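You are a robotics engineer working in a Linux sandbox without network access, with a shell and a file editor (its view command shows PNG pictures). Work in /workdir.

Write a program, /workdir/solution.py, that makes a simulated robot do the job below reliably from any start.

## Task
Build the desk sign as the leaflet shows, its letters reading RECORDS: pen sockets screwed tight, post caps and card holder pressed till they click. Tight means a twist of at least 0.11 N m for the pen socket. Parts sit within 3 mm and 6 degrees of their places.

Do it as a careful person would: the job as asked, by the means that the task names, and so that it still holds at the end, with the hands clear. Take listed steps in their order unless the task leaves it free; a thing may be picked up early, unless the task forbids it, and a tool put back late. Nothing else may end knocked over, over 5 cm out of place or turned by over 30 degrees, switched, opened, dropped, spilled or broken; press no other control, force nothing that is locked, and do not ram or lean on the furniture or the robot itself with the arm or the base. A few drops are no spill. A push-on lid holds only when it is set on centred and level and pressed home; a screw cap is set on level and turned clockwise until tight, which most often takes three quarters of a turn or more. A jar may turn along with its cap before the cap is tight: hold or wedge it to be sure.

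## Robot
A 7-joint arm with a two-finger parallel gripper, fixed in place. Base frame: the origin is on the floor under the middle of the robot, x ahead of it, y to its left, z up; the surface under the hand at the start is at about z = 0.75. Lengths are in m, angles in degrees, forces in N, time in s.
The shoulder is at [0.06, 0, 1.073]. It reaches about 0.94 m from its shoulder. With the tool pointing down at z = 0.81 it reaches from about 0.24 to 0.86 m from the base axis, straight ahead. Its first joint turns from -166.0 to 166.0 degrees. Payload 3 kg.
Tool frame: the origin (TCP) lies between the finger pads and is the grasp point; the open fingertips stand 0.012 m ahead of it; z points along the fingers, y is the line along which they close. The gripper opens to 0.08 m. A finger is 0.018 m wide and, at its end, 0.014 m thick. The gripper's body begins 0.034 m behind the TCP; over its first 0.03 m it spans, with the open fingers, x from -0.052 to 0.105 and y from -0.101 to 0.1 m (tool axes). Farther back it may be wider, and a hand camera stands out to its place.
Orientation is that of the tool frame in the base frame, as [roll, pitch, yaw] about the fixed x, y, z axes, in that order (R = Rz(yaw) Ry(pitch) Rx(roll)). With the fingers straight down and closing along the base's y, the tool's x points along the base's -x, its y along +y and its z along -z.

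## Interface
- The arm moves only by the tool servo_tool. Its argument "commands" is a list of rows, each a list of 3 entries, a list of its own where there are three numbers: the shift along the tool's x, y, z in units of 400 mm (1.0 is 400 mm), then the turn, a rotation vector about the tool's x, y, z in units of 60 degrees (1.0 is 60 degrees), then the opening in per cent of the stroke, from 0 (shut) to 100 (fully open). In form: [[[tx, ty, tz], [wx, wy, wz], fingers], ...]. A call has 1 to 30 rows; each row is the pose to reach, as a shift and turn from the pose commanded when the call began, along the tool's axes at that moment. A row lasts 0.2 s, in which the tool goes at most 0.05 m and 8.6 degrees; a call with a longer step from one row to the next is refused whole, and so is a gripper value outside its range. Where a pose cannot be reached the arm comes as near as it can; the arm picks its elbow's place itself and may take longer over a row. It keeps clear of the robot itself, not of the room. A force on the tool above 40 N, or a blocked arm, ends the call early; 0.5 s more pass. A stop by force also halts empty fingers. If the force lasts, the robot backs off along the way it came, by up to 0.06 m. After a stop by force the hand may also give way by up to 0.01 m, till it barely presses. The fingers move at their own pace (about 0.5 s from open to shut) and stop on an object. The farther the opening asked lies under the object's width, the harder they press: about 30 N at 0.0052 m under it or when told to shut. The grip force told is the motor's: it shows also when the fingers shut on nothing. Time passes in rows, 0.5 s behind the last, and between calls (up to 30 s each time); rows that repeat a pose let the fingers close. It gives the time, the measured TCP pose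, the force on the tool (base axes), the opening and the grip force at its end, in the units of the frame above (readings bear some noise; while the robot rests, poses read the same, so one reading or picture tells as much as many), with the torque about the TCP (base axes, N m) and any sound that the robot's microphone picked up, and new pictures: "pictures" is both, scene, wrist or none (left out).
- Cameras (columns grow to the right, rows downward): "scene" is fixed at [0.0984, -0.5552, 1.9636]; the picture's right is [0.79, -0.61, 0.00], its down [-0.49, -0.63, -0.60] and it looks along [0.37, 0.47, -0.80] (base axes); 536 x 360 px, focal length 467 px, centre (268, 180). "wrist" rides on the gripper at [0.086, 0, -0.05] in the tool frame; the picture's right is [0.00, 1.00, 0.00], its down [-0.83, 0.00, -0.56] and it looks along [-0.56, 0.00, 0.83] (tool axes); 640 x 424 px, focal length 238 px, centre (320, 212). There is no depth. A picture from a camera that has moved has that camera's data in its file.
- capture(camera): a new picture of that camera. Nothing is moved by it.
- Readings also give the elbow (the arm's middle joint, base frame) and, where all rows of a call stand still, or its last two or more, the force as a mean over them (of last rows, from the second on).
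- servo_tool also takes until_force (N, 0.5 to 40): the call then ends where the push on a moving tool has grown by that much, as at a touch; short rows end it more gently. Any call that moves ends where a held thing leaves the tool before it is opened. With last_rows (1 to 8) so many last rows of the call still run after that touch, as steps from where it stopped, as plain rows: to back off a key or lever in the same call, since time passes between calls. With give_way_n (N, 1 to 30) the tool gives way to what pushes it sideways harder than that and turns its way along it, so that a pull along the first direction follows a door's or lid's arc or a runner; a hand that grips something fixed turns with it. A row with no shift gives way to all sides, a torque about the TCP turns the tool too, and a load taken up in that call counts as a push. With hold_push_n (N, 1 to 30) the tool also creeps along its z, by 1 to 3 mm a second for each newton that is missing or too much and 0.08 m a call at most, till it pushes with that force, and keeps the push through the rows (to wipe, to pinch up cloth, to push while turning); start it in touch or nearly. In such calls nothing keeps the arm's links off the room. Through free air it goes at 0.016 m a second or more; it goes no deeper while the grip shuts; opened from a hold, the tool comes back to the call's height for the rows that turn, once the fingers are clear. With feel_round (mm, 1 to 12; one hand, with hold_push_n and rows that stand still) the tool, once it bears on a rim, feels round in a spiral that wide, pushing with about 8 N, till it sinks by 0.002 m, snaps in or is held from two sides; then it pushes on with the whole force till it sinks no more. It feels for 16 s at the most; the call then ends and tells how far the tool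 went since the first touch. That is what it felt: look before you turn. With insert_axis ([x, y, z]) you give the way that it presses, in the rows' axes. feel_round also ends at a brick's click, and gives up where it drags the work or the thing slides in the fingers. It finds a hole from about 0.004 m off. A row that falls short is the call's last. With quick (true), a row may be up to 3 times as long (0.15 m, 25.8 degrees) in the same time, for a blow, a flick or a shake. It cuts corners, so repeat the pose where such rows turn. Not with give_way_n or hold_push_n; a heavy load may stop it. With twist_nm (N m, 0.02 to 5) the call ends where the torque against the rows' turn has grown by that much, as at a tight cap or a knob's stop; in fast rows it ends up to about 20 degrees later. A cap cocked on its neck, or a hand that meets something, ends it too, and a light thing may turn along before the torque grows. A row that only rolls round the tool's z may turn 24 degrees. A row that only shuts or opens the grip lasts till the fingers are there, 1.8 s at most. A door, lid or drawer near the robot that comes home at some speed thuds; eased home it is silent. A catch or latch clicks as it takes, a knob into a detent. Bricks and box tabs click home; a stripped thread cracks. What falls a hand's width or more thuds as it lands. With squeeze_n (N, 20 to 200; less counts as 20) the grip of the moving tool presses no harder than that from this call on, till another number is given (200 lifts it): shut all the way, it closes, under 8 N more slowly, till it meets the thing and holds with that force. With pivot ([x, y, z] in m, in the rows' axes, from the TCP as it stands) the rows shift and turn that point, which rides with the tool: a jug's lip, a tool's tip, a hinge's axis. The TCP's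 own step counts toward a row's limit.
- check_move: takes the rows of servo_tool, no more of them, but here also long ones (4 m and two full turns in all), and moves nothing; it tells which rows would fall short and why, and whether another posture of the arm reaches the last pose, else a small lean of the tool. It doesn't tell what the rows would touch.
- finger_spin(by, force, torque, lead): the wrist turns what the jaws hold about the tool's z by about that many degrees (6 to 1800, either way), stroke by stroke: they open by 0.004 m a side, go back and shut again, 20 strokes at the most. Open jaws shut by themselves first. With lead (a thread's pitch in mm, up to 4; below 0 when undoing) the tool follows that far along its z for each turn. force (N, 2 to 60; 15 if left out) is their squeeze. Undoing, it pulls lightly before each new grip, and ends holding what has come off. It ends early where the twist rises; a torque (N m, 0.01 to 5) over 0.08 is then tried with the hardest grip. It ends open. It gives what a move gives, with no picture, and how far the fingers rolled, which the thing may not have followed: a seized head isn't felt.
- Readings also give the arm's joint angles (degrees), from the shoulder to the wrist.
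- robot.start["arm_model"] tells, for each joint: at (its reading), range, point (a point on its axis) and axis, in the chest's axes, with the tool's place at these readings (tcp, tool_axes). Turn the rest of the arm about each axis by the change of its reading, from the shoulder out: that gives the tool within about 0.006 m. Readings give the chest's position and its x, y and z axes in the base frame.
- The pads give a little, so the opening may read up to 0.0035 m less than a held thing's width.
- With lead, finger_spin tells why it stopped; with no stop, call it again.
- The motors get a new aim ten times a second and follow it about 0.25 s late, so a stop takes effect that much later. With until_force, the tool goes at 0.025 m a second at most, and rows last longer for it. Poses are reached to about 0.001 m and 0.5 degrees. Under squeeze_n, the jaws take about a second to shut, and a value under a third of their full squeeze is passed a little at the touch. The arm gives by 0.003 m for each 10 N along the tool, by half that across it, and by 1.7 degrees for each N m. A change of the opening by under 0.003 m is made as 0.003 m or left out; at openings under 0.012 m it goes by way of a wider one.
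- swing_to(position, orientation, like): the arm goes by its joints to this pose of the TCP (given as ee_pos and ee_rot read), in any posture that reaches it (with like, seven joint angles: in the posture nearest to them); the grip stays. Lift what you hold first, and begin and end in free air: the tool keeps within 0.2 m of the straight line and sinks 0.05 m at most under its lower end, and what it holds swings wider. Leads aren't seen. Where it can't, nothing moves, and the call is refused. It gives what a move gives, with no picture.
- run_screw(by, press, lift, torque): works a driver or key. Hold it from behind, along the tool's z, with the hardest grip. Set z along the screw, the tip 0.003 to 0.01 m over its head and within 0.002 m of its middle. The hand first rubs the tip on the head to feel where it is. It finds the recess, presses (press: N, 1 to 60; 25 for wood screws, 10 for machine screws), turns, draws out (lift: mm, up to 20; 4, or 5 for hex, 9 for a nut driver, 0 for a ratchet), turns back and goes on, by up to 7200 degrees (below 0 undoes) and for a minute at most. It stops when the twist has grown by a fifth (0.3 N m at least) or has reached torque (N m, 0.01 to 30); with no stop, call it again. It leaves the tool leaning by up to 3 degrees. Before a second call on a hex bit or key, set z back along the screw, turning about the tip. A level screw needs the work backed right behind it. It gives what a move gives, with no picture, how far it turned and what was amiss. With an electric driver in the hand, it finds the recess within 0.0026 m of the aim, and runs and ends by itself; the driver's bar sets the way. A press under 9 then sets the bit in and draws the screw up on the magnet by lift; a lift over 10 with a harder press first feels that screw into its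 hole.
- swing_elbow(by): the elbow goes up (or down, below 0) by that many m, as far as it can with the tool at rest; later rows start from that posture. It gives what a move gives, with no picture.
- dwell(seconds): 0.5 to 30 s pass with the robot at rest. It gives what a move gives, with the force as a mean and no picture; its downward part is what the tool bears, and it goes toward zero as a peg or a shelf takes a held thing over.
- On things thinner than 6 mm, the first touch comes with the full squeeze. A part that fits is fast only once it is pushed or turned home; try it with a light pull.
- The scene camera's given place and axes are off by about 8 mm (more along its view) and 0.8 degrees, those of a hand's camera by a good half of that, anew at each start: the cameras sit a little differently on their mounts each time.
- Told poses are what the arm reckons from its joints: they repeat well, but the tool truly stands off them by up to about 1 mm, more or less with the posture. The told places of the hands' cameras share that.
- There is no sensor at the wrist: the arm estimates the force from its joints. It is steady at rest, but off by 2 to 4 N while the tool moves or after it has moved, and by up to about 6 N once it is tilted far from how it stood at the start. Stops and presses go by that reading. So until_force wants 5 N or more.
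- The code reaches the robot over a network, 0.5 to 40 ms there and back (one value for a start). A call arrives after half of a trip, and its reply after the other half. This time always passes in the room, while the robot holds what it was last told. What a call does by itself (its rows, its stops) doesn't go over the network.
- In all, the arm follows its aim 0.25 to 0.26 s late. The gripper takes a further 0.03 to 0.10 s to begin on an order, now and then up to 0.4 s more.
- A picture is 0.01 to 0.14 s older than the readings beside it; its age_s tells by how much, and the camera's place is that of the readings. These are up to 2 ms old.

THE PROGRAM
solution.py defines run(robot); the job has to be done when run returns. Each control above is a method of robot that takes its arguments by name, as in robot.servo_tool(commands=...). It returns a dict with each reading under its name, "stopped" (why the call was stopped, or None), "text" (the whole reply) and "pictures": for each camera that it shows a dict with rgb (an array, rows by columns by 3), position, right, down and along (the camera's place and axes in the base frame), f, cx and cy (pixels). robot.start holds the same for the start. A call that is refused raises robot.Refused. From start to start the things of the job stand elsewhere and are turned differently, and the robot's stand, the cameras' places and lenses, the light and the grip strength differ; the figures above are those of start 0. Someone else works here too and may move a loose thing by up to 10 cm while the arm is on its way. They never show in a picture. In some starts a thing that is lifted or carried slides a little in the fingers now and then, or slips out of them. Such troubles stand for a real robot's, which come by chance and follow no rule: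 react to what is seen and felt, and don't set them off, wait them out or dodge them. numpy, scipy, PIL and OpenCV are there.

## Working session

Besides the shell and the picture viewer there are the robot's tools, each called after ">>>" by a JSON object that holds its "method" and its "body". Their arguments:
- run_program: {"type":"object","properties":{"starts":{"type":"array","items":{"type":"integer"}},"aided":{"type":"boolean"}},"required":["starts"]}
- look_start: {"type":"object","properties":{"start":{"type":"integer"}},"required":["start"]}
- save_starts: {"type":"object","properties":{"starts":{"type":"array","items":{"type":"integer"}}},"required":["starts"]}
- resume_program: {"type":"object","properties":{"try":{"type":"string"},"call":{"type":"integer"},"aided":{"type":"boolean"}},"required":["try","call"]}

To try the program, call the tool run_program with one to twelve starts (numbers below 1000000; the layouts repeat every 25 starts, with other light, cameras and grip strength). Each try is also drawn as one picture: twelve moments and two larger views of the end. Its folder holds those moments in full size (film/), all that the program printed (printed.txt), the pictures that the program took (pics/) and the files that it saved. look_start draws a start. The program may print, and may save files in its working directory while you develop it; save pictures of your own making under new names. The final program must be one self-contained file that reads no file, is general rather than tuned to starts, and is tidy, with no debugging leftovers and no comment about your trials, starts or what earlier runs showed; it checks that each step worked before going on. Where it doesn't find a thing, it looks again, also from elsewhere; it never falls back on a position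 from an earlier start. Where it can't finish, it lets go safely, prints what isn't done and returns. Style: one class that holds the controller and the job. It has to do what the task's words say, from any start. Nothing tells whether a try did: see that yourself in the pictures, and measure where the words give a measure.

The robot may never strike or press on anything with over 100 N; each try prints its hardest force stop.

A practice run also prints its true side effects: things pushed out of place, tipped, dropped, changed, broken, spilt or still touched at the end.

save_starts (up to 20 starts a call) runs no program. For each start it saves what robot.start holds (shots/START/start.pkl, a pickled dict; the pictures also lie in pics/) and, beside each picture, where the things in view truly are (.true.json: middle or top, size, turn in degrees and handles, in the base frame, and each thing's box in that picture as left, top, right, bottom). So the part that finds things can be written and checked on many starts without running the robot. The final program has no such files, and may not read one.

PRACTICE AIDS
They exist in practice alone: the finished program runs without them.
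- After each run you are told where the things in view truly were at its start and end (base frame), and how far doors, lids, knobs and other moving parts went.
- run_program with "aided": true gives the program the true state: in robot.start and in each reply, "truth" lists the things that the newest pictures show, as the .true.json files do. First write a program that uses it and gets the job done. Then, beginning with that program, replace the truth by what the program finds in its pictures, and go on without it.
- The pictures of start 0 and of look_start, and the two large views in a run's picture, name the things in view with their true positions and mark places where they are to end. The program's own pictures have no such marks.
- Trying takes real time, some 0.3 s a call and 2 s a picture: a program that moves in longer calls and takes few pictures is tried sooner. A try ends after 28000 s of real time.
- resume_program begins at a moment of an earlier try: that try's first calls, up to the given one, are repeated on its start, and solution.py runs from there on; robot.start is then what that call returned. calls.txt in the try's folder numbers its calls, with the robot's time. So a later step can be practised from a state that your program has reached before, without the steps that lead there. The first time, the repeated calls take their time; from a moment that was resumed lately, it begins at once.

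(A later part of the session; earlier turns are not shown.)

```bash
cd /workdir; cat src/f_find.py src/g_read.py
```

```text
# ---------------------------------------------------------------- finding the parts

SIDES = np.array([np.eye(4), *(turn(axis, a) for axis in 'xy' for a in (90, -90)), turn('x', 180)])


def make_thing(kind, T, score=1.0):
    return Record(kind=kind, T=T, score=score, in_hand=None,
                  evidence=np.zeros((len(kind.ways), len(kind.labels))) if kind in PARTS else None)


def boxes_of(*things):
    return np.vstack([NO_BOXES] + [moved_boxes(thing.T, thing.kind.boxes) for thing in things])


def middle(thing):
    return place(thing.T, thing.kind.centre)


def shift_all(things, by):
    for thing in things:
        thing.T = shifted(thing.T, by)


def spun(T, centre, axis, angle):
    return nudged(T, np.r_[0, 0, 0, np.radians(angle) * np.asarray(axis)], centre)


def set_down(kind, T, point):
    """The pose with the axes of T that has the part's underside over the point."""
    T = pose(R=T[:3, :3])
    low = corners(moved_boxes(T, kind.boxes))[:, 2].min()
    return shifted(T, point - [*place(T, kind.centre)[:2], low])


def plinth_site(picture):
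    """Roughly where the dark plinth lies between its two wooden trays, by the room's camera."""
    view, line = make_view(picture), np.arange(-1.1, 1.105, 0.01)
    X = np.stack(np.meshgrid(0.3 + line, line, [DESK + 0.015], indexing='ij'), -1)[:, :, 0]
    colours = sample(view.rgb, project(view, X)).astype(np.float32)
    warm = colours[..., 0] - colours[..., 2]
    warm = ramp(warm / np.percentile(warm[colours.any(-1)], 97), 0.2, 0.5).astype(np.float32)
    near, sites = grid(500, 10).reshape(101, 101, 3), []
    for yaw in range(-180, 180, 3):
        u, v, _ = place(turn('z', -yaw), near / MM).transpose(2, 0, 1)
        kernel = 0
        for left, right, front, back, weight in ((-440, -210, -95, 130, 1), (205, 445, -95, 130, 1), (-155, 155, -80, 75, -1),
                                                 (-450, 450, -200, -120, -1), (-520, -460, -100, 130, -0.3)):
            area = (u > left) & (u < right) & (v > front) & (v < back)
            kernel = kernel + weight * area / area.sum()
        vote = cv2.filter2D(warm, -1, kernel, borderType=cv2.BORDER_CONSTANT) - 9 * (X @ turn('z', yaw)[:3, 1] < 0.2)
        sites.append((vote.max(), yaw, X.reshape(-1, 3)[vote.argmax()]))
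    _, yaw, point = max(sites, key=lambda site: site[0])
    return pose([*point[:2], DESK]) @ turn('z', yaw)


def rests(kind):
    """For each side that a part can lie on, its turns that look different."""
    if 'rests' not in kind.cache:
        groups, seen, alike = [], np.zeros((0, 3, 3)), np.vstack(kind.ways[:, None] @ kind.twins)
        for side in SIDES:
            group = []
            for T in spins(10) @ side:
                if not (np.einsum('ij,nij->n', T[:3, :3], seen) > 2.98).any():
                    group.append(T)
                    seen = np.vstack([seen, (T @ alike)[:, :3, :3]])
            groups += [group] * bool(group)
        kind.cache['rests'] = groups
    return kind.cache['rests']


def best_views(views, kind, T, blockers, count):
    """The nearest of the views that show most of a part."""
    centre = place(T, kind.centre)
    views = [view for view in views if in_frame(view, project(view, centre))]
    worth = [edges_in_view(kind, T, view, blockers, 40).share ** 2 / norm(view.T[:3, 3] - centre) for view in views]
    return [views[k] for k in np.argsort(worth)[::-1][:count] if worth[k] > 0.2 * max(worth)]


def likeness(kind, T, views, blockers):
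    """How much the pictures look like the part at that pose, from 0 to 1."""
    match, fill, halo, shown = [], [], [], 0.0
    for view in views:
        edges = edges_in_view(kind, T, view, blockers, 200)
        if len(edges.X):
            offset, clear = seek_edges(view, edges, 2)
            like, rim = paint(view, kind.colour), edges.inward != 0
            inner = project(view, 0.65 * edges.X + 0.35 * place(T, kind.centre))
            outer = edges.pixels - 4 * edges.inward[:, None] * edges.normal
            match.extend(np.minimum(1.5 * clear / (1 + (offset / 0.9) ** 2), 1))
            fill.extend(sample(like, inner[None])[0] / 255)
            halo.extend(sample(like, outer[None])[0][rim] / 255)
            shown += edges.share
    if len(halo) < 12:
        return 0.0
    return np.mean(match) * min(np.mean(fill) / kind.fill, 1) * (1 - 0.7 * np.mean(halo)) * min(shown / 0.8, 1)


def refined(kind, T, views, blockers):
    """The part fitted to the views: leaning as it does in T, unless it plainly doesn't."""
    level = fit(kind, T, views, blockers, FLAT, (3, 3, 2, 2))[0]
    free = fit(kind, level, views, blockers, FREE, (3, 3, 3, 2, 2))[0]
    level, free = (make_thing(kind, U, likeness(kind, U, views, blockers)) for U in (level, free))
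    return free if free.score > 1.15 * level.score else level


def colour_spots(kind, points, views, blockers):
    """The points, laid out as a grid, at which the views agree on a patch of the part's colour."""
    total, weight = np.zeros(points.shape[:2]), np.zeros(points.shape[:2]) + 3
    for view in views:
        pixels = project(view, points)
        shows = in_frame(view, pixels) & (norm(points - view.T[:3, 3]) < 0.5)
        if shows.any():
            shows[shows] = in_sight(view, points[shows], blockers)
            near = shows * norm(points - view.T[:3, 3]) ** -2.0
            total, weight = total + near * sample(paint(view, kind.colour), pixels) / 255, weight + near
    agreed = cv2.GaussianBlur(total / weight, (0, 0), 1.5) / kind.fill
    agreed -= cv2.GaussianBlur(agreed, (0, 0), 10)
    peaks = (agreed >= cv2.dilate(agreed, np.ones((7, 7)))) & (agreed > 0.15)
    return points[peaks][np.argsort(-agreed[peaks])], np.sort(agreed[peaks])[::-1]


def guess_at(kind, spot, levels, views, blockers):
    """The likeliest poses of a part that rests near the spot on one of the levels."""
    views = best_views(views, kind, set_down(kind, np.eye(4), np.r_[spot[:2], max(levels)]), blockers, 4)
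    shifts = grid(min(max(kind.size) / MM / 2, 20), 2, (np.array(levels) - levels[0]) / MM)
    starts = [best_start(kind, [set_down(kind, T, np.r_[spot[:2], levels[0]]) for T in group], views, blockers, shifts)
              for group in rests(kind)]
    top = max(vote for _, vote in starts)
    return [refined(kind, T, views, blockers) for T, vote in starts if vote > max(0.8 * top, 0.15)]


def guess_leaning(kind, centre, views, blockers):
    """The likeliest poses of a part that has its middle near the centre and may lean any way."""
    views = best_views(views, kind, pose(centre - kind.centre), blockers, 3)
    starts, shifts = [], grid(12, 3, range(-12, 13, 3))
    for group, lean in itertools.product(rests(kind), (20, 40)):
        turns = [way @ turn('x', lean) @ way.T @ T for T in group[::2] for way in spins(45)]
        poses = [shifted(T, centre - place(T, kind.centre)) for T in turns]
        starts.append(best_start(kind, poses, views, blockers, shifts, 40))
    starts.sort(key=lambda start: -start[1])
    return [refined(kind, fit(kind, T, views, blockers, FREE, (6, 5, 4, 4))[0], views, blockers) for T, _ in starts[:4]]


def overlap(a, b):
    """Whether two things would be in one another."""
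    if norm(middle(a) - middle(b)) > (norm(a.kind.size) + norm(b.kind.size)) / 2:
        return False
    return clearance(boxes_of(a)[None], boxes_of(b), 0)[0] < -4 * MM

# ---------------------------------------------------------------- reading the parts
# A part's outline leaves open which way round it is. Its print and its holes tell that.

WORD = 'RECORDS'
DOT = 0.5       # mm between the points at which a printed face is looked up


def inks(drawing, cell):
    """The patches of ink that a drawing shows side by side, its cells so many mm wide."""
    patches = zip(*(line.split() for line in drawing.strip().splitlines()))
    patches = [np.float32([['.:+#'.index(c) for c in row] for row in patch]) for patch in patches]
    return [cv2.resize(patch, None, fx=cell / DOT, fy=cell / DOT) for patch in patches]


LETTER.labels = 'RECODS'
LETTER.prints = [(at(0, -7.9, 26) @ turn('x', 90), inks("""
    .#####+:...... ..:++++++#+... ......:+++:... .....:++:..... .++++++::..... .....::+:.....
    .#######+..... ..:########... ....:#######:. ...:######:... :########+.... ....+#####:...
    .###::###:.... ..:##++++++... ...+####+###+. ..+###++###:.. :###++#####... ...+######+...
    .##+...##+.... ..:##:........ ..+##+....:++. ..##+....##+.. :##.....+##+.. ...##+..:++...
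    .##+...##+.... ..+##......... .:##+......... .+#+......##:. :##......+##.. ...##:........
    .##+..:##+.... ..+##:........ .+#+.......... .##:......+#+. :##.......##:. ...###:.......
    .###+####..... ..+###++++:... .##+.......... .##.......:#+. :##.......+#+. ...:###+......
    .#######:..... ..:#######+... .##:.......... :##.......:#+. :##.......+#+. ....+####:....
    .###+###+..... ..+###++++:... .##:.......... .##.......:#+. :##.......+#+. .....:####....
    .##+..###:.... ..+##:........ .##+.......... .##:......+#+. :##.......##:. .......+##+...
    .##+..:###.... ..:##......... .+##.......... .+#+......##:. :##......:##.. ........+##...
    .##+...:##+... ..:##:........ ..###......:+. .:##:....+##.. :##.....:##+.. ..:#....+##...
    .##+....+##:.. ..+##+::::+... ..:###+:::+##. ..+###++###:.. :##+:++####... ..:##:::##+...
    .##+.....###.. ..+########:.. ...:########+. ...+######:... :########+.... ..:#######:...
    .++:.....:++:. ..:########... ....:++###+:.. ....:+#++:.... :######+:..... ...:+####:....
    .............. .............. .............. .............. .............. ..............
    """, 1.6)), (at(0, 0, 44), inks("""
    ..:::+:... ...:::::.. ....:::... ...:++:... ..:::::... ...::::...
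    .:######:. ..+#####:. ..:####+.. ..+####+.. .+#####+.. ..+####+..
    .:######+. ..+#####:. ..######+. .:######:. .+######:. .:######:.
    .:##:.+##. ..+##+::.. .:##+:###. .+##.:##+. .+##..##+. .:##::##+.
    .:##..:##. ..+##..... .:##..+##. .+#+..+#+. .+#+..##+. .+##..:+:.
    .:##..+##. ..+##..... .:##..+##. .+#+..+#+. .+#+..+#+. .:##:.....
    .:##+:##+. ..+##:.... .:##..:+:. .+#+..+#+. .+#+..+#+. ..###:....
    .:######:. ..+####+.. .:##...... .+#+..+#+. .+#+..+#+. ..:###:...
    .:######.. ..+#####.. .:##...... .+#+..+#+. .+#+..+#+. ...:###:..
    .:##+:##+. ..+##++:.. .:##...... .+#+..+#+. .+#+..+#+. ....:###..
    .:##..+#+. ..+##..... .:##..:#+. .+#+..+#+. .+#+..+#+. .....:##+.
    .:##..+#+. ..+#+..... .:##..+##. .+#+..+#+. .+#+..+#+. .:#+..##+.
    .:##..+#+. ..+#+..... .:##..+##. .+##..##+. .+#+..+#+. .+##..+#+.
    .:##..+#+. ..+##:.... .:##+:###. .+##::##+. .+##..##+. .:##::##+.
    .:##:.+##. ..+#####:. ..######+. .:######:. .+######:. .:######:.
    .:##:.+##. ..+#####:. ..:#####.. ..:####:.. .+#####+.. ..+####+..
    ..++..:+:. ...++++:.. ....:+:... ....::.... .:++++:... ....:::...
    """, 0.75))]
PACK.prints = [(side @ at(0, -6, 40) @ turn('x', 90), inks("""
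    ....................................
    .+#++:#.#...+#++:...++++.+:.:#:+#++.
    .+:..:#.#...++.....++..+:+:.:#..#...
    .+#++:#.#...+###:..++..+++:.:#..#...
    .#+:::#.#...++.....++..#:++.:+..#...
    .#:..:#.###++##++...+##+.:#+#:..#...
    ..........:...::.....:.....:........
    """, 2.0)) for side in spins(180)]

GROOVED = np.array([1.0, 0.0, 0.0])
for kind, marks in (
        (SOCKET, [mouth(circle(17), 48), mouth(circle(5), 0, -UP)]),
        (CAP, [mouth(rectangle(19, 19), 0, -UP)]), (POT, [mouth(circle(30.2), 34)]),
        (POST, [mouth(rectangle(6, 6, 6), 88), edge_rows([9, -9, 16], [9, 9, 16], GROOVED, GROOVED, HOLLOW),
                np.vstack([edge_rows([9, y, 16], [9, y, 88], GROOVED, GROOVED, HOLLOW) for y in (-3, 3)])])):
    kind.tells = [make_shape([rows], [kind.boxes]) for rows in marks]


def sharpened(image, blur):
    return cv2.GaussianBlur(image, (0, 0), blur) - cv2.GaussianBlur(image, (0, 0), 2.0 / DOT)


def print_evidence(view, frame, patches, blockers):
    """For each patch of ink, how much a face in the picture speaks for it or against it."""
    sight = view.T[:3, 3] - frame[:3, 3]
    pixel, facing = norm(sight) / view.f / MM, unit(sight) @ frame[:3, 2]
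    rows, columns = np.array(patches[0].shape) + 4
    x, y = np.meshgrid(np.arange(columns) - columns / 2 + 0.5, rows / 2 - 0.5 - np.arange(rows))
    X = place(frame, np.dstack([x, y, 0 * x]) * DOT * MM)
    if facing < 0.2 or in_sight(view, X[2::5, 2::5].reshape(-1, 3), blockers).mean() < 0.9:
        return np.zeros(len(patches))
    seen = sample(view.rgb, project(view, X)).mean(2).astype(np.float32)
    seen = sharpened(-seen / (np.percentile(seen, 80) + 1), 0.5)
    blur = min(0.5 * pixel / np.sqrt(facing), 1.5) / DOT
    agreed = [cv2.matchTemplate(seen, sharpened(np.pad(patch, 2), blur)[2:-2, 2:-2], cv2.TM_CCOEFF_NORMED).max()
              for patch in patches]
    agreed = np.maximum(agreed, 0) ** 2 * seen.var() / (seen.var() + 0.015 ** 2)
    return min(facing / pixel ** 2, 1) * (-np.log(1.02 - agreed) - 0.4)


def hole_evidence(view, tells, T, blockers):
    """How much the picture speaks for the rims of a part's holes, or against them."""
    edges = edges_in_view(tells, T, view, blockers)
    if len(edges.X) < 8:
        return 0.0
    sight = view.T[:3, 3] - edges.X.mean(0)
    pixel, facing = norm(sight) / view.f / MM, unit(sight) @ T[:3, :3] @ tells.edges[0, 6:9]
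    offset, clear = seek_edges(view, edges, 2)
    return 2 * edges.share * min(facing / pixel, 1) ** 2 * (np.mean(clear / (1 + (offset / 1.5) ** 2)) - 0.4)


def read(thing, view, blockers):
    """Adds what a picture says for each way round that a thing may be, and for each of its labels."""
    kind, more = thing.kind, np.zeros((len(thing.kind.ways), len(thing.kind.labels)))
    for row, T in zip(more, thing.T @ kind.ways):
        for frame, patches in kind.prints:
            row += print_evidence(view, T @ frame, patches, blockers)
        for tells in kind.tells:
            row += hole_evidence(view, tells, T, blockers)
    thing.evidence = thing.evidence + more


def turn_right_way(thing, label=' '):
    """Gives a thing the pose that its evidence favours; tells how sure that is and whether it changed."""
    ways, column = thing.kind.ways, thing.evidence[:, thing.kind.labels.index(label)]
    best, lead = column.argmax(), np.diff(np.sort(np.r_[-9, column]))[-1]
    alike = np.einsum('aij,btij->abt', (ways[best] @ ways)[:, :3, :3], (ways[:, None] @ thing.kind.twins)[..., :3, :3])
    thing.T, thing.evidence = thing.T @ ways[best], thing.evidence[alike.max(2).argmax(1)]
    return lead, best != 0
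```

```bash
cd /workdir; cat src/g_take.py src/h_motion.py
```

```text
# ---------------------------------------------------------------- grips

PLAY = 6 * MM       # by how much the open fingers are at least wider than a part
REGRIP = 3.0        # what it costs to put a part down and take it anew
SLIDE = 5.0         # what it costs to slide a part or a tray to where there is more room
ASKEW = 6.0         # what a grip costs more that isn't square to the part
PAD = np.array([(x, 0, z) for x in (-7.2, -3.6, 0, 3.6, 7.2) for z in (-6, -2, 2, 6, 10)]) * MM


def grips(kind):
    """The ways to hold a part: the tool's poses in its frame (by twin and grip), widths and costs."""
    if 'grips' not in kind.cache:
        found = []
        for face in kind.faces:
            halves = (inverse(face.frame) @ kind.twins @ face.frame)[:, 1, 1]
            flips = (0,) if halves.min() < -0.99 else (0, 180)
            for height, back, angle, flip in itertools.product(face.heights, (0, 4, 8, 12), range(0, 360, 15), flips):
                T = at(z=height) @ turn('y', angle) @ turn('z', flip) @ at(z=-back)
                x, _, z = place(T, PAD).T / MM
                touching = (np.abs(x) < face.breadth / 2) & (z > face.low) & (z < face.high)
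                share, T = touching.mean() / min(face.breadth / 14, 1), face.frame @ T
                if share > 0.35:
                    lever = norm(T[:3, 3] - kind.centre) / 0.05
                    cost = face.cost + 3 * max(1 - share, 0) ** 2 + lever ** 2 + back / 100
                    found.append((T, face.width, cost, PAD[touching].mean(0)))
        T, width, cost, touch = map(np.array, zip(*found))
        free = clearance(moved_boxes(T, HAND_BODY), kind.boxes, 5 * MM) >= 5 * MM
        kind.cache['grips'] = Record(T=kind.twins[:, None] @ T[free], width=width[free], cost=cost[free], touch=touch[free])
    return kind.cache['grips']


def tilt_of(tools):
    return np.degrees(np.arccos(np.clip(-tools[..., 2, 2], -1, 1)))


def awkwardness(tools):
    return tilt_of(tools) + 500 * np.abs(tools[..., 2, 1])


def slant_cost(tools, most_tilt=65, most_lean=0.05):
    """What it costs that the fingers don't point down and don't close level."""
    tilt, lean = tilt_of(tools), np.abs(tools[..., 2, 1])
    return np.where((tilt < most_tilt) & (lean < lean.min() + most_lean), (tilt / 45) ** 2 + 10 * lean ** 2, np.inf)


def way_out(tools):
    """The direction, as near to up as may be, in which the open fingers slide off a part."""
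    return unit(UP - tools[..., 2:3, 1] * tools[..., :3, 1])


def tightness(tools, opening, world, wanted=4 * MM, least=0.5 * MM):
    """What each pose of the hand costs for want of room; where it would touch, there is no end to it."""
    cost, roomy = np.full(len(tools), np.inf), wanted + 11 * MM
    fingers = clearance(moved_boxes(tools, finger_boxes(opening)), world, wanted)
    free = np.flatnonzero(fingers > least)
    body = clearance(moved_boxes(tools[free], HAND_BODY), world, roomy)
    leaning = np.abs(tools[free, 2, 1]) > 0.05
    for back in (0.015, 0.03, 0.05):
        higher = tools[free[leaning]]
        higher[:, :3, 3] += back * way_out(higher)
        body[leaning] = np.minimum(body[leaning], clearance(moved_boxes(higher, HAND_BODY), world, roomy))
    cost[free] = np.where(body > least + MM, 4 * (1 - fingers[free] / wanted) ** 2 + 4 * (1 - body / roomy) ** 2, np.inf)
    return cost


def steady_sides(kind):
    """The poses in which a part rests safely on a flat top, and the cost of each grip there."""
    if 'sides' not in kind.cache:
        kind.cache['sides'] = []
        for T in (set_down(kind, side, np.zeros(3)) for side in SIDES):
            size = np.ptp(corners(moved_boxes(T, kind.boxes)), axis=0)
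            if min(size[:2]) > 0.13 * size[2]:
                tools = T @ grips(kind).T
                cost = slant_cost(tools)
                cost[np.isfinite(cost)] += tightness(tools[np.isfinite(cost)], WIDE / 2, SURROUNDINGS[:1])
                kind.cache['sides'].append(Record(T=T, cost=cost))
    return kind.cache['sides']


def ways_home(kind, seating, direct):
    """For each grip, what it costs from there to the seat and the rest on the way, if one is needed.

    A rest is a side to lay the part on, with the next grip and the cost from there. All are given, too.
    """
    options = grips(kind)
    to_go, then = seating + options.cost, np.full(len(seating), None)
    for last in (False, False, True):
        again = [side.cost + to_go for side in steady_sides(kind)]
        stops = [Record(side=side.T, grip=options.T.reshape(-1, 4, 4)[cost.argmin()], cost=REGRIP + cost.min())
                 for side, cost in zip(steady_sides(kind), again)]
        if last and not direct:
            to_go = np.full(len(seating), np.inf)
        for side, stop in zip(steady_sides(kind), stops):
            total = options.cost + side.cost.min(0) + stop.cost
            then[total < to_go] = stop
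            to_go = np.minimum(to_go, total)
    return to_go, then, stops


def rough_grips(thing, count=15000):
    """Grips that are askew to a loose thing, which turns into them or is caught by its corners.

    Gives the hand's poses, the openings and the costs.
    """
    options, chance = grips(thing.kind), np.random.default_rng(0)
    tools = thing.T @ options.T
    cost = slant_cost(tools, 65, 0.4) + options.cost
    odds = np.exp(-cost.ravel() / 3)
    twin, grip = np.unravel_index(chance.choice(odds.size, count, p=odds / odds.sum()), cost.shape)
    tools = tools[twin, grip]
    pivot = tools[:, :3, 3] + np.einsum('nij,nj->ni', tools[:, :3, :3], options.touch[grip])
    most = np.maximum(45 - 2.2 * norm((pivot - middle(thing))[:, :2]) / MM, 5)
    skew, tilt, lean, sink = chance.uniform(-1, 1, (4, count, 1))
    skew = np.radians(skew * most[:, None])
    R = (Rotation.from_rotvec(skew * UP) * Rotation.from_rotvec(0.13 * tilt * tools[:, :3, 1] + 0.1 * lean * tools[:, :3, 0]))
    tools[:, :3, 3] = pivot + R.apply(tools[:, :3, 3] - pivot + 2 * MM * sink * tools[:, :3, 2])
    tools[:, :3, :3] = R.as_matrix() @ tools[:, :3, :3]
    skew, foot = np.abs(skew[:, 0]), (22 + 25 * np.sin(np.radians(tilt_of(tools)))) * MM
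    whole = 2 * np.abs(np.einsum('nkj,nj->nk', corners(boxes_of(thing)) - tools[:, None, :3, 3], tools[:, :3, 1])).max(1)
    opening = np.minimum(whole, (options.width[grip] + foot * np.sin(skew)) / np.cos(skew)) + PLAY
    some = opening < WIDE
    return tools[some], opening[some], (cost[twin, grip] + (skew / 0.5) ** 2)[some]


def bearing_on(points, tilts):
    """Poses of the hand in which the lowest edge of the fingertips lies on one of the points."""
    tools = np.array([hand((0, 0, 0), yaw, tilt) @ at(-9 * np.sign(tilt), 0, -FINGERTIP / MM)
                      for yaw in range(0, 360, 15) for tilt in tilts])
    return np.vstack([shifted(tools, point) for point in points])


def squared_up(thing):
    """A thing's pose; if it is round and lies, rolled so that two of its faces to grip stand upright."""
    if not thing.kind.round or abs(thing.T[2, 2]) > 0.97:
        return thing.T
    return thing.T @ turn('z', wrap(24 * heading(thing.T[2, :2])) / 24)


# ---------------------------------------------------------------- the leaflet's steps

def make_seat(kind, T, depth, how='insert', hosts=(), label=' ', most_tilt=32):
    """A part's pose on the plinth, how deep it goes in (mm), and the seats of the parts that take it."""
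    return Record(kind=kind, T=T, depth=depth * MM, how=how, hosts=hosts, label=label, most_tilt=most_tilt)


SOCKET_SEATS = [make_seat(SOCKET, at(*stud, PLINTH_TOP), 9, 'screw', most_tilt=1) for stud in STUDS]
POST_SEATS = [make_seat(POST, at(*hole, 8, yaw), 16) for hole, yaw in zip(POST_HOLES, (0, 180))]
CARD_SEAT = make_seat(HOLDER, at(*HOLDER_SEAT, 16), 8, 'press')
SEATS = [
    *SOCKET_SEATS, *POST_SEATS, make_seat(PLATE, at(0, 58, 24), 72, hosts=POST_SEATS),
    *(make_seat(CAP, at(*hole, 88), 8, 'press', [post]) for hole, post in zip(POST_HOLES, POST_SEATS)),
    CARD_SEAT, make_seat(INKPOT, at(*INKPOT_SEAT, 16), 8), make_seat(POT, at(*POT_SEAT, 16), 8),
    make_seat(PACK, at(*HOLDER_SEAT, 28), 22, hosts=[CARD_SEAT]),
    *(make_seat(LETTER, at(*slot, 14), 10, label=letter) for slot, letter in zip(SLOTS, WORD)),
    *(make_seat(pen, at(*stud, 38), 34, hosts=[socket], most_tilt=95)
      for pen, stud, socket in zip((RED_PEN, BLUE_PEN), STUDS, SOCKET_SEATS))]

# ---------------------------------------------------------------- the controller and the job

TOUR = [((0, -170), (0, -230)), ((-230, -130), (-200, -230)), ((-380, -90), (-400, -200)), ((-380, 80), (-410, 0)),
        ((-380, 170), (-390, 180)), ((-280, 170), (-280, 170)), ((-260, 50), (-230, -10)), ((260, 50), (230, -10)),
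        ((280, 190), (270, 180)), ((380, 190), (380, 190)), ((380, 60), (410, 0)), ((380, -90), (400, -190)),
        ((230, -110), (200, -200))]     # seen from the plinth (mm): where the camera looks, and from where


class Trouble(Exception):
    """A step did not go as it should."""


class SignBuilder:
    def __init__(self, robot):
        self.robot = robot
        self.arm = arm_model(robot.start)
        self.opening = WIDE                 # what the fingers were last told
        self.mount = np.eye(4)              # the camera's true pose, from its told one
        self.site = None                    # where the plinth stood at first
        self.plinth, self.trays = None, []
        self.drawn = {}                     # the trays that were drawn forward, with where they stood
        self.fixtures = []                  # plinth, trays and leaflet
        self.things = []                    # the parts, as far as they are found
        self.held = None
        self.seated = {}                    # by seat, the parts that are home
        self.tried = []                     # the seats that a part was brought to
        self.fastened = set()               # the seats where a part was screwed tight or clicked
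        self.lost = []                      # the parts that weren't where they seemed to be
        self.last = None                    # the part that was handled last
        self.clicked = False
        self.gains = np.ones(3)             # what makes the camera's colours true
        self.note(robot.start)

    # ------------------------------------------------------------ moving

    def note(self, reply):
        self.reply, self.gap = reply, reply['finger_gap']
        self.joints = np.array(reply['joint angles'])
        self.clicked |= any(sound in str(reply.get('heard')) for sound in ('click', 'snap'))
        self.tool = pose(reply['ee_pos'], Rotation.from_euler('xyz', reply['ee_rot'], degrees=True).as_matrix())
        if self.held:
            self.held.T = self.tool @ self.held.in_hand

    def send(self, poses, **options):
        """One call that takes the hand through the poses; gives why it stopped early, if so."""
        steps = inverse(self.tool) @ np.array(poses)
        turns = Rotation.from_matrix(steps[:, :3, :3]).as_rotvec(degrees=True)
        rows = [[(step[:3, 3] / 0.4).tolist(), (angle / 60).tolist(), float(100 * self.opening / WIDE)]
                for step, angle in zip(steps, turns)]
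        self.note(self.robot.servo_tool(commands=rows, **options))
        if self.held and self.gap < max(self.held.width - 4.5 * MM, 1 * MM):
            thing, self.held = self.held, None
            self.forget(thing)
            raise Trouble(f'the {thing.kind.name} slipped out')
        return self.reply['stopped']

    def settle(self, goal, within, tries=2):
        """Takes up what the hand is off its goal."""
        for _ in range(tries):
            if norm((goal - self.tool)[:3, 3]) > within or norm(turn_between(self.tool, goal)) > within / (2 * MM):
                self.send([*waypoints(self.tool, goal), goal])

    def follow_path(self, path):
        for k in range(0, len(path), 22):
            some = path[k:k + 22]
            if self.send([*some, some[-1]]):
                raise Trouble(f"the arm was {self.reply['stopped']}")
            if norm((some[-1] - self.tool)[:3, 3]) > 15 * MM:
                raise Trouble('the arm fell short')

    def creep(self, goal, force=7, stride=1.5 * MM, **options):
        """Goes slowly to the goal; tells whether it met something on the way."""
        path = waypoints(self.tool, goal, stride=stride, swing=1.0)
        return any(self.send(path[k:k + 30], until_force=force, **options) for k in range(0, len(path), 30))

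    def ease_off(self):
        """Takes back the push with which the hand bears down."""
        if self.reply['ft_force'][2] > 4:
            self.send([shifted(self.tool, 0.45 * MM * self.reply['ft_force'][2] * UP)] * 2)

    def rise(self, by, stride=0.02):
        self.ease_off()
        self.follow_path(waypoints(self.tool, shifted(self.tool, by * UP), stride=stride))

    def blockers(self, *left_out):
        """The boxes of everything that stands on the desk or is in the hand."""
        things = [thing for thing in self.fixtures + self.things if thing not in left_out]
        return np.vstack([moved_boxes(self.site, SURROUNDINGS[1:]), boxes_of(*things)])

    def world(self, *left_out):
        """The boxes that the hand has to keep clear of; a lost part may still be where it was."""
        ghosts = [thing for kind in filter(self.missing, PARTS)
                  for thing in [thing for thing in self.lost if thing.kind is kind][-self.missing(kind):]]
        return np.vstack([moved_boxes(self.site, SURROUNDINGS[:1]), self.blockers(self.held, *left_out), boxes_of(*ghosts)])

    def haze(self, less=0):
        """The layer over the desk in which parts that aren't found may stand."""
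        height = max([70] + [kind.size[2] / MM + 30 for kind in filter(self.missing, PARTS)])
        return block(3000, 3000, 0, height - less, self.site)

    def route(self, goal):
        """The lowest way up, across and down to the goal that is clear and within the joints' range."""
        world, movers = self.world(), [HAND_BODY, finger_boxes(max(self.gap, self.opening))]
        if self.held:
            movers.append(moved_boxes(self.held.in_hand, self.held.kind.boxes))
        movers = np.vstack(movers)
        if norm((goal - self.tool)[:2, 3]) > 0.12:
            world = np.vstack([world, self.haze()])
        lowest = max(goal[2, 3], self.tool[2, 3])
        for height in lowest + np.array([0, 1, 2, 3, 4, 5, 6, 8, 10, 13, 16, 20]) * 0.015:
            a, b = (shifted(T, (height - T[2, 3]) * UP) for T in (self.tool, goal))
            upright = [hand(T[:3, 3], yaw_and_lean(T)[0]) for T in (a, b)]
            for long_way, stops in itertools.product((False, True), ([a, b], [a, *upright, b])):
                across = np.vstack([waypoints(p, q, long_way and 2 * k + 2 == len(stops), 0.015)
                                    for k, (p, q) in enumerate(zip(stops, stops[1:]))])
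                if clearance(moved_boxes(across, movers), world, 8 * MM).min() < 8 * MM:
                    continue
                legs = [waypoints(p, q, long_way and 2 * k == len(stops))
                        for k, (p, q) in enumerate(zip([self.tool, *stops], [*stops, goal]))
                        if not np.allclose(p, q, atol=1e-4)]
                path = np.vstack(legs or [goal[None]])
                trail, miss = follow(self.arm, [self.joints], path[:, None])
                room = joint_room(self.arm, np.vstack([self.joints, trail[:, 0]]))
                if (miss < 0.003 and room.min() >= min(2, room[0] - 0.5)
                        and arm_clearance(self.arm, trail[:, 0], self.world()).min() > 0):
                    return path
        return None

    def raise_elbow(self):
        """Brings the elbow back up where it has drifted aside."""
        upright = postures(self.arm, [self.tool])[0]
        sunk = forward(self.arm, upright)[2][0, 3, 2] - forward(self.arm, self.joints[None])[2][0, 3, 2]
        if sunk > 0.015:
            self.note(self.robot.swing_elbow(by=float(sunk)))

    def travel(self, goal, within=2 * MM):
        path = self.route(goal)
        if path is None:
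            home = self.site @ hand((0, -0.2, 0.25), 90)
            detour = self.route(home)
            if detour is not None:
                self.follow_path(detour)
            self.raise_elbow()
            path = self.route(goal)
        if path is None:
            raise Trouble('the arm has no clear way there')
        top = len(path) - 1 - path[::-1, 2, 3].round(4).argmax()
        far = norm((goal - self.tool)[:2, 3]) > 0.05 or norm(turn_between(self.tool, goal)) > 20
        if far:
            self.follow_path(path[:top + 1])
            self.raise_elbow()
            path = waypoints(self.tool, goal) if top + 1 < len(path) else []
        self.follow_path(path)
        self.settle(goal, within)

    def strains(self, tools, opening, world, others, *room):
        """What each pose of the hand costs: in the world and for the joints, then by each of the others."""
        costs = np.zeros((1 + len(others), len(tools)))
        costs[0], opening = tightness(tools, opening, world, *room), np.broadcast_to(opening, len(tools))
        free = np.flatnonzero(np.isfinite(costs[0]))
        if len(free):
            rough = (tools[free, :3] * [20, 20, 20, 100]).round().reshape(len(free), -1)
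            _, some, like = np.unique(rough + 0.0, axis=0, return_index=True, return_inverse=True)
            q, spare = postures(self.arm, tools[free[some]])
            above = follow(self.arm, q, [shifted(tools[free[some]], 0.05 * k * UP) for k in (1, 2)])[0][-1]
            spare = np.minimum(spare, joint_room(self.arm, above))
            costs[0, free] += np.where(spare > 4, 2 * np.maximum(1 - spare / 20, 0) ** 2, np.inf)[like.ravel()]
            for cost, boxes in zip(costs, [world, *others]):
                cost[free] += np.where(arm_clearance(self.arm, q, boxes) > 8 * MM, 0, np.inf)[like.ravel()]
            for cost, boxes in zip(costs[1:], others):
                cost[free] += tightness(tools[free], opening[free], boxes, *room)
        return costs

    def strain(self, tools, opening, world, *room):
        return self.strains(tools, opening, world, [], *room)[0]

    # ------------------------------------------------------------ looking

    def snap(self):
        view = make_view(self.robot.capture(camera='wrist')['pictures']['wrist'], self.tool, self.gap)
        view.T, view.gains = view.told @ self.mount, self.gains
        return view

    def look_at(self, point, eye, yaw=None, tilt=-15):
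        """A picture of the point from the eye, or from as near to it as the hand gets."""
        inward = unit((self.arm.points[0] - eye) * [1, 1, 0])
        moves = np.array([back * inward + up * UP for back in (0, 0.03, 0.06, 0.1, 0.15)
                          for up in (0, 0.025, 0.05, 0.08, 0.12)])
        now = yaw_and_lean(self.tool)[0] if yaw is None else yaw
        angles = np.array(list(itertools.product(range(-180, 180, 15), range(-30, 31, 15))))
        tools = np.tile([hand((0, 0, 0), now + a, b) for a, b in angles], (len(moves), 1, 1, 1))
        tools[..., :3, 3] = eye + moves[:, None] - (tools @ CAMERA)[..., :3, 3]
        sight = unit(np.einsum('mi,maij->maj', point - eye - moves, (tools @ CAMERA)[..., :3, :3]))
        cost = (norm(moves)[:, None] / 0.03 + (norm(sight - unit(np.array([0, -0.15, 1]))) / 0.4) ** 4
                + np.abs(angles[:, 0]) / (120 if yaw is None else 30) + np.abs(angles[:, 1] - tilt) / 30)
        world = self.world()
        cost += 5 * np.array([hidden(eye + move, point[None], world, -2 * MM) for move in moves])
        order = np.argsort(cost.ravel())[:1500]
        tools, cost = tools.reshape(-1, 4, 4)[order], cost.ravel()[order]
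        world = np.vstack([world, self.haze(40)])
        best = (np.inf, None)
        for k in range(0, len(cost), 50):
            if cost[k] < best[0]:
                total = cost[k:k + 50] + self.strain(tools[k:k + 50], WIDE, world, 20 * MM, 10 * MM)
                best = min(best, (total.min(), k + total.argmin()), key=lambda pair: pair[0])
        if best[1] is None:
            raise Trouble('the hand cannot get a look there')
        if not self.held:
            self.opening = WIDE
        self.travel(tools[best[1]], 6 * MM)
        return self.snap()

    def look_near(self, frame, point, eye, **how):
        """As look_at, with the places in mm in some frame."""
        return self.look_at(place(frame, np.array(point) * MM), place(frame, np.array(eye) * MM), **how)
```

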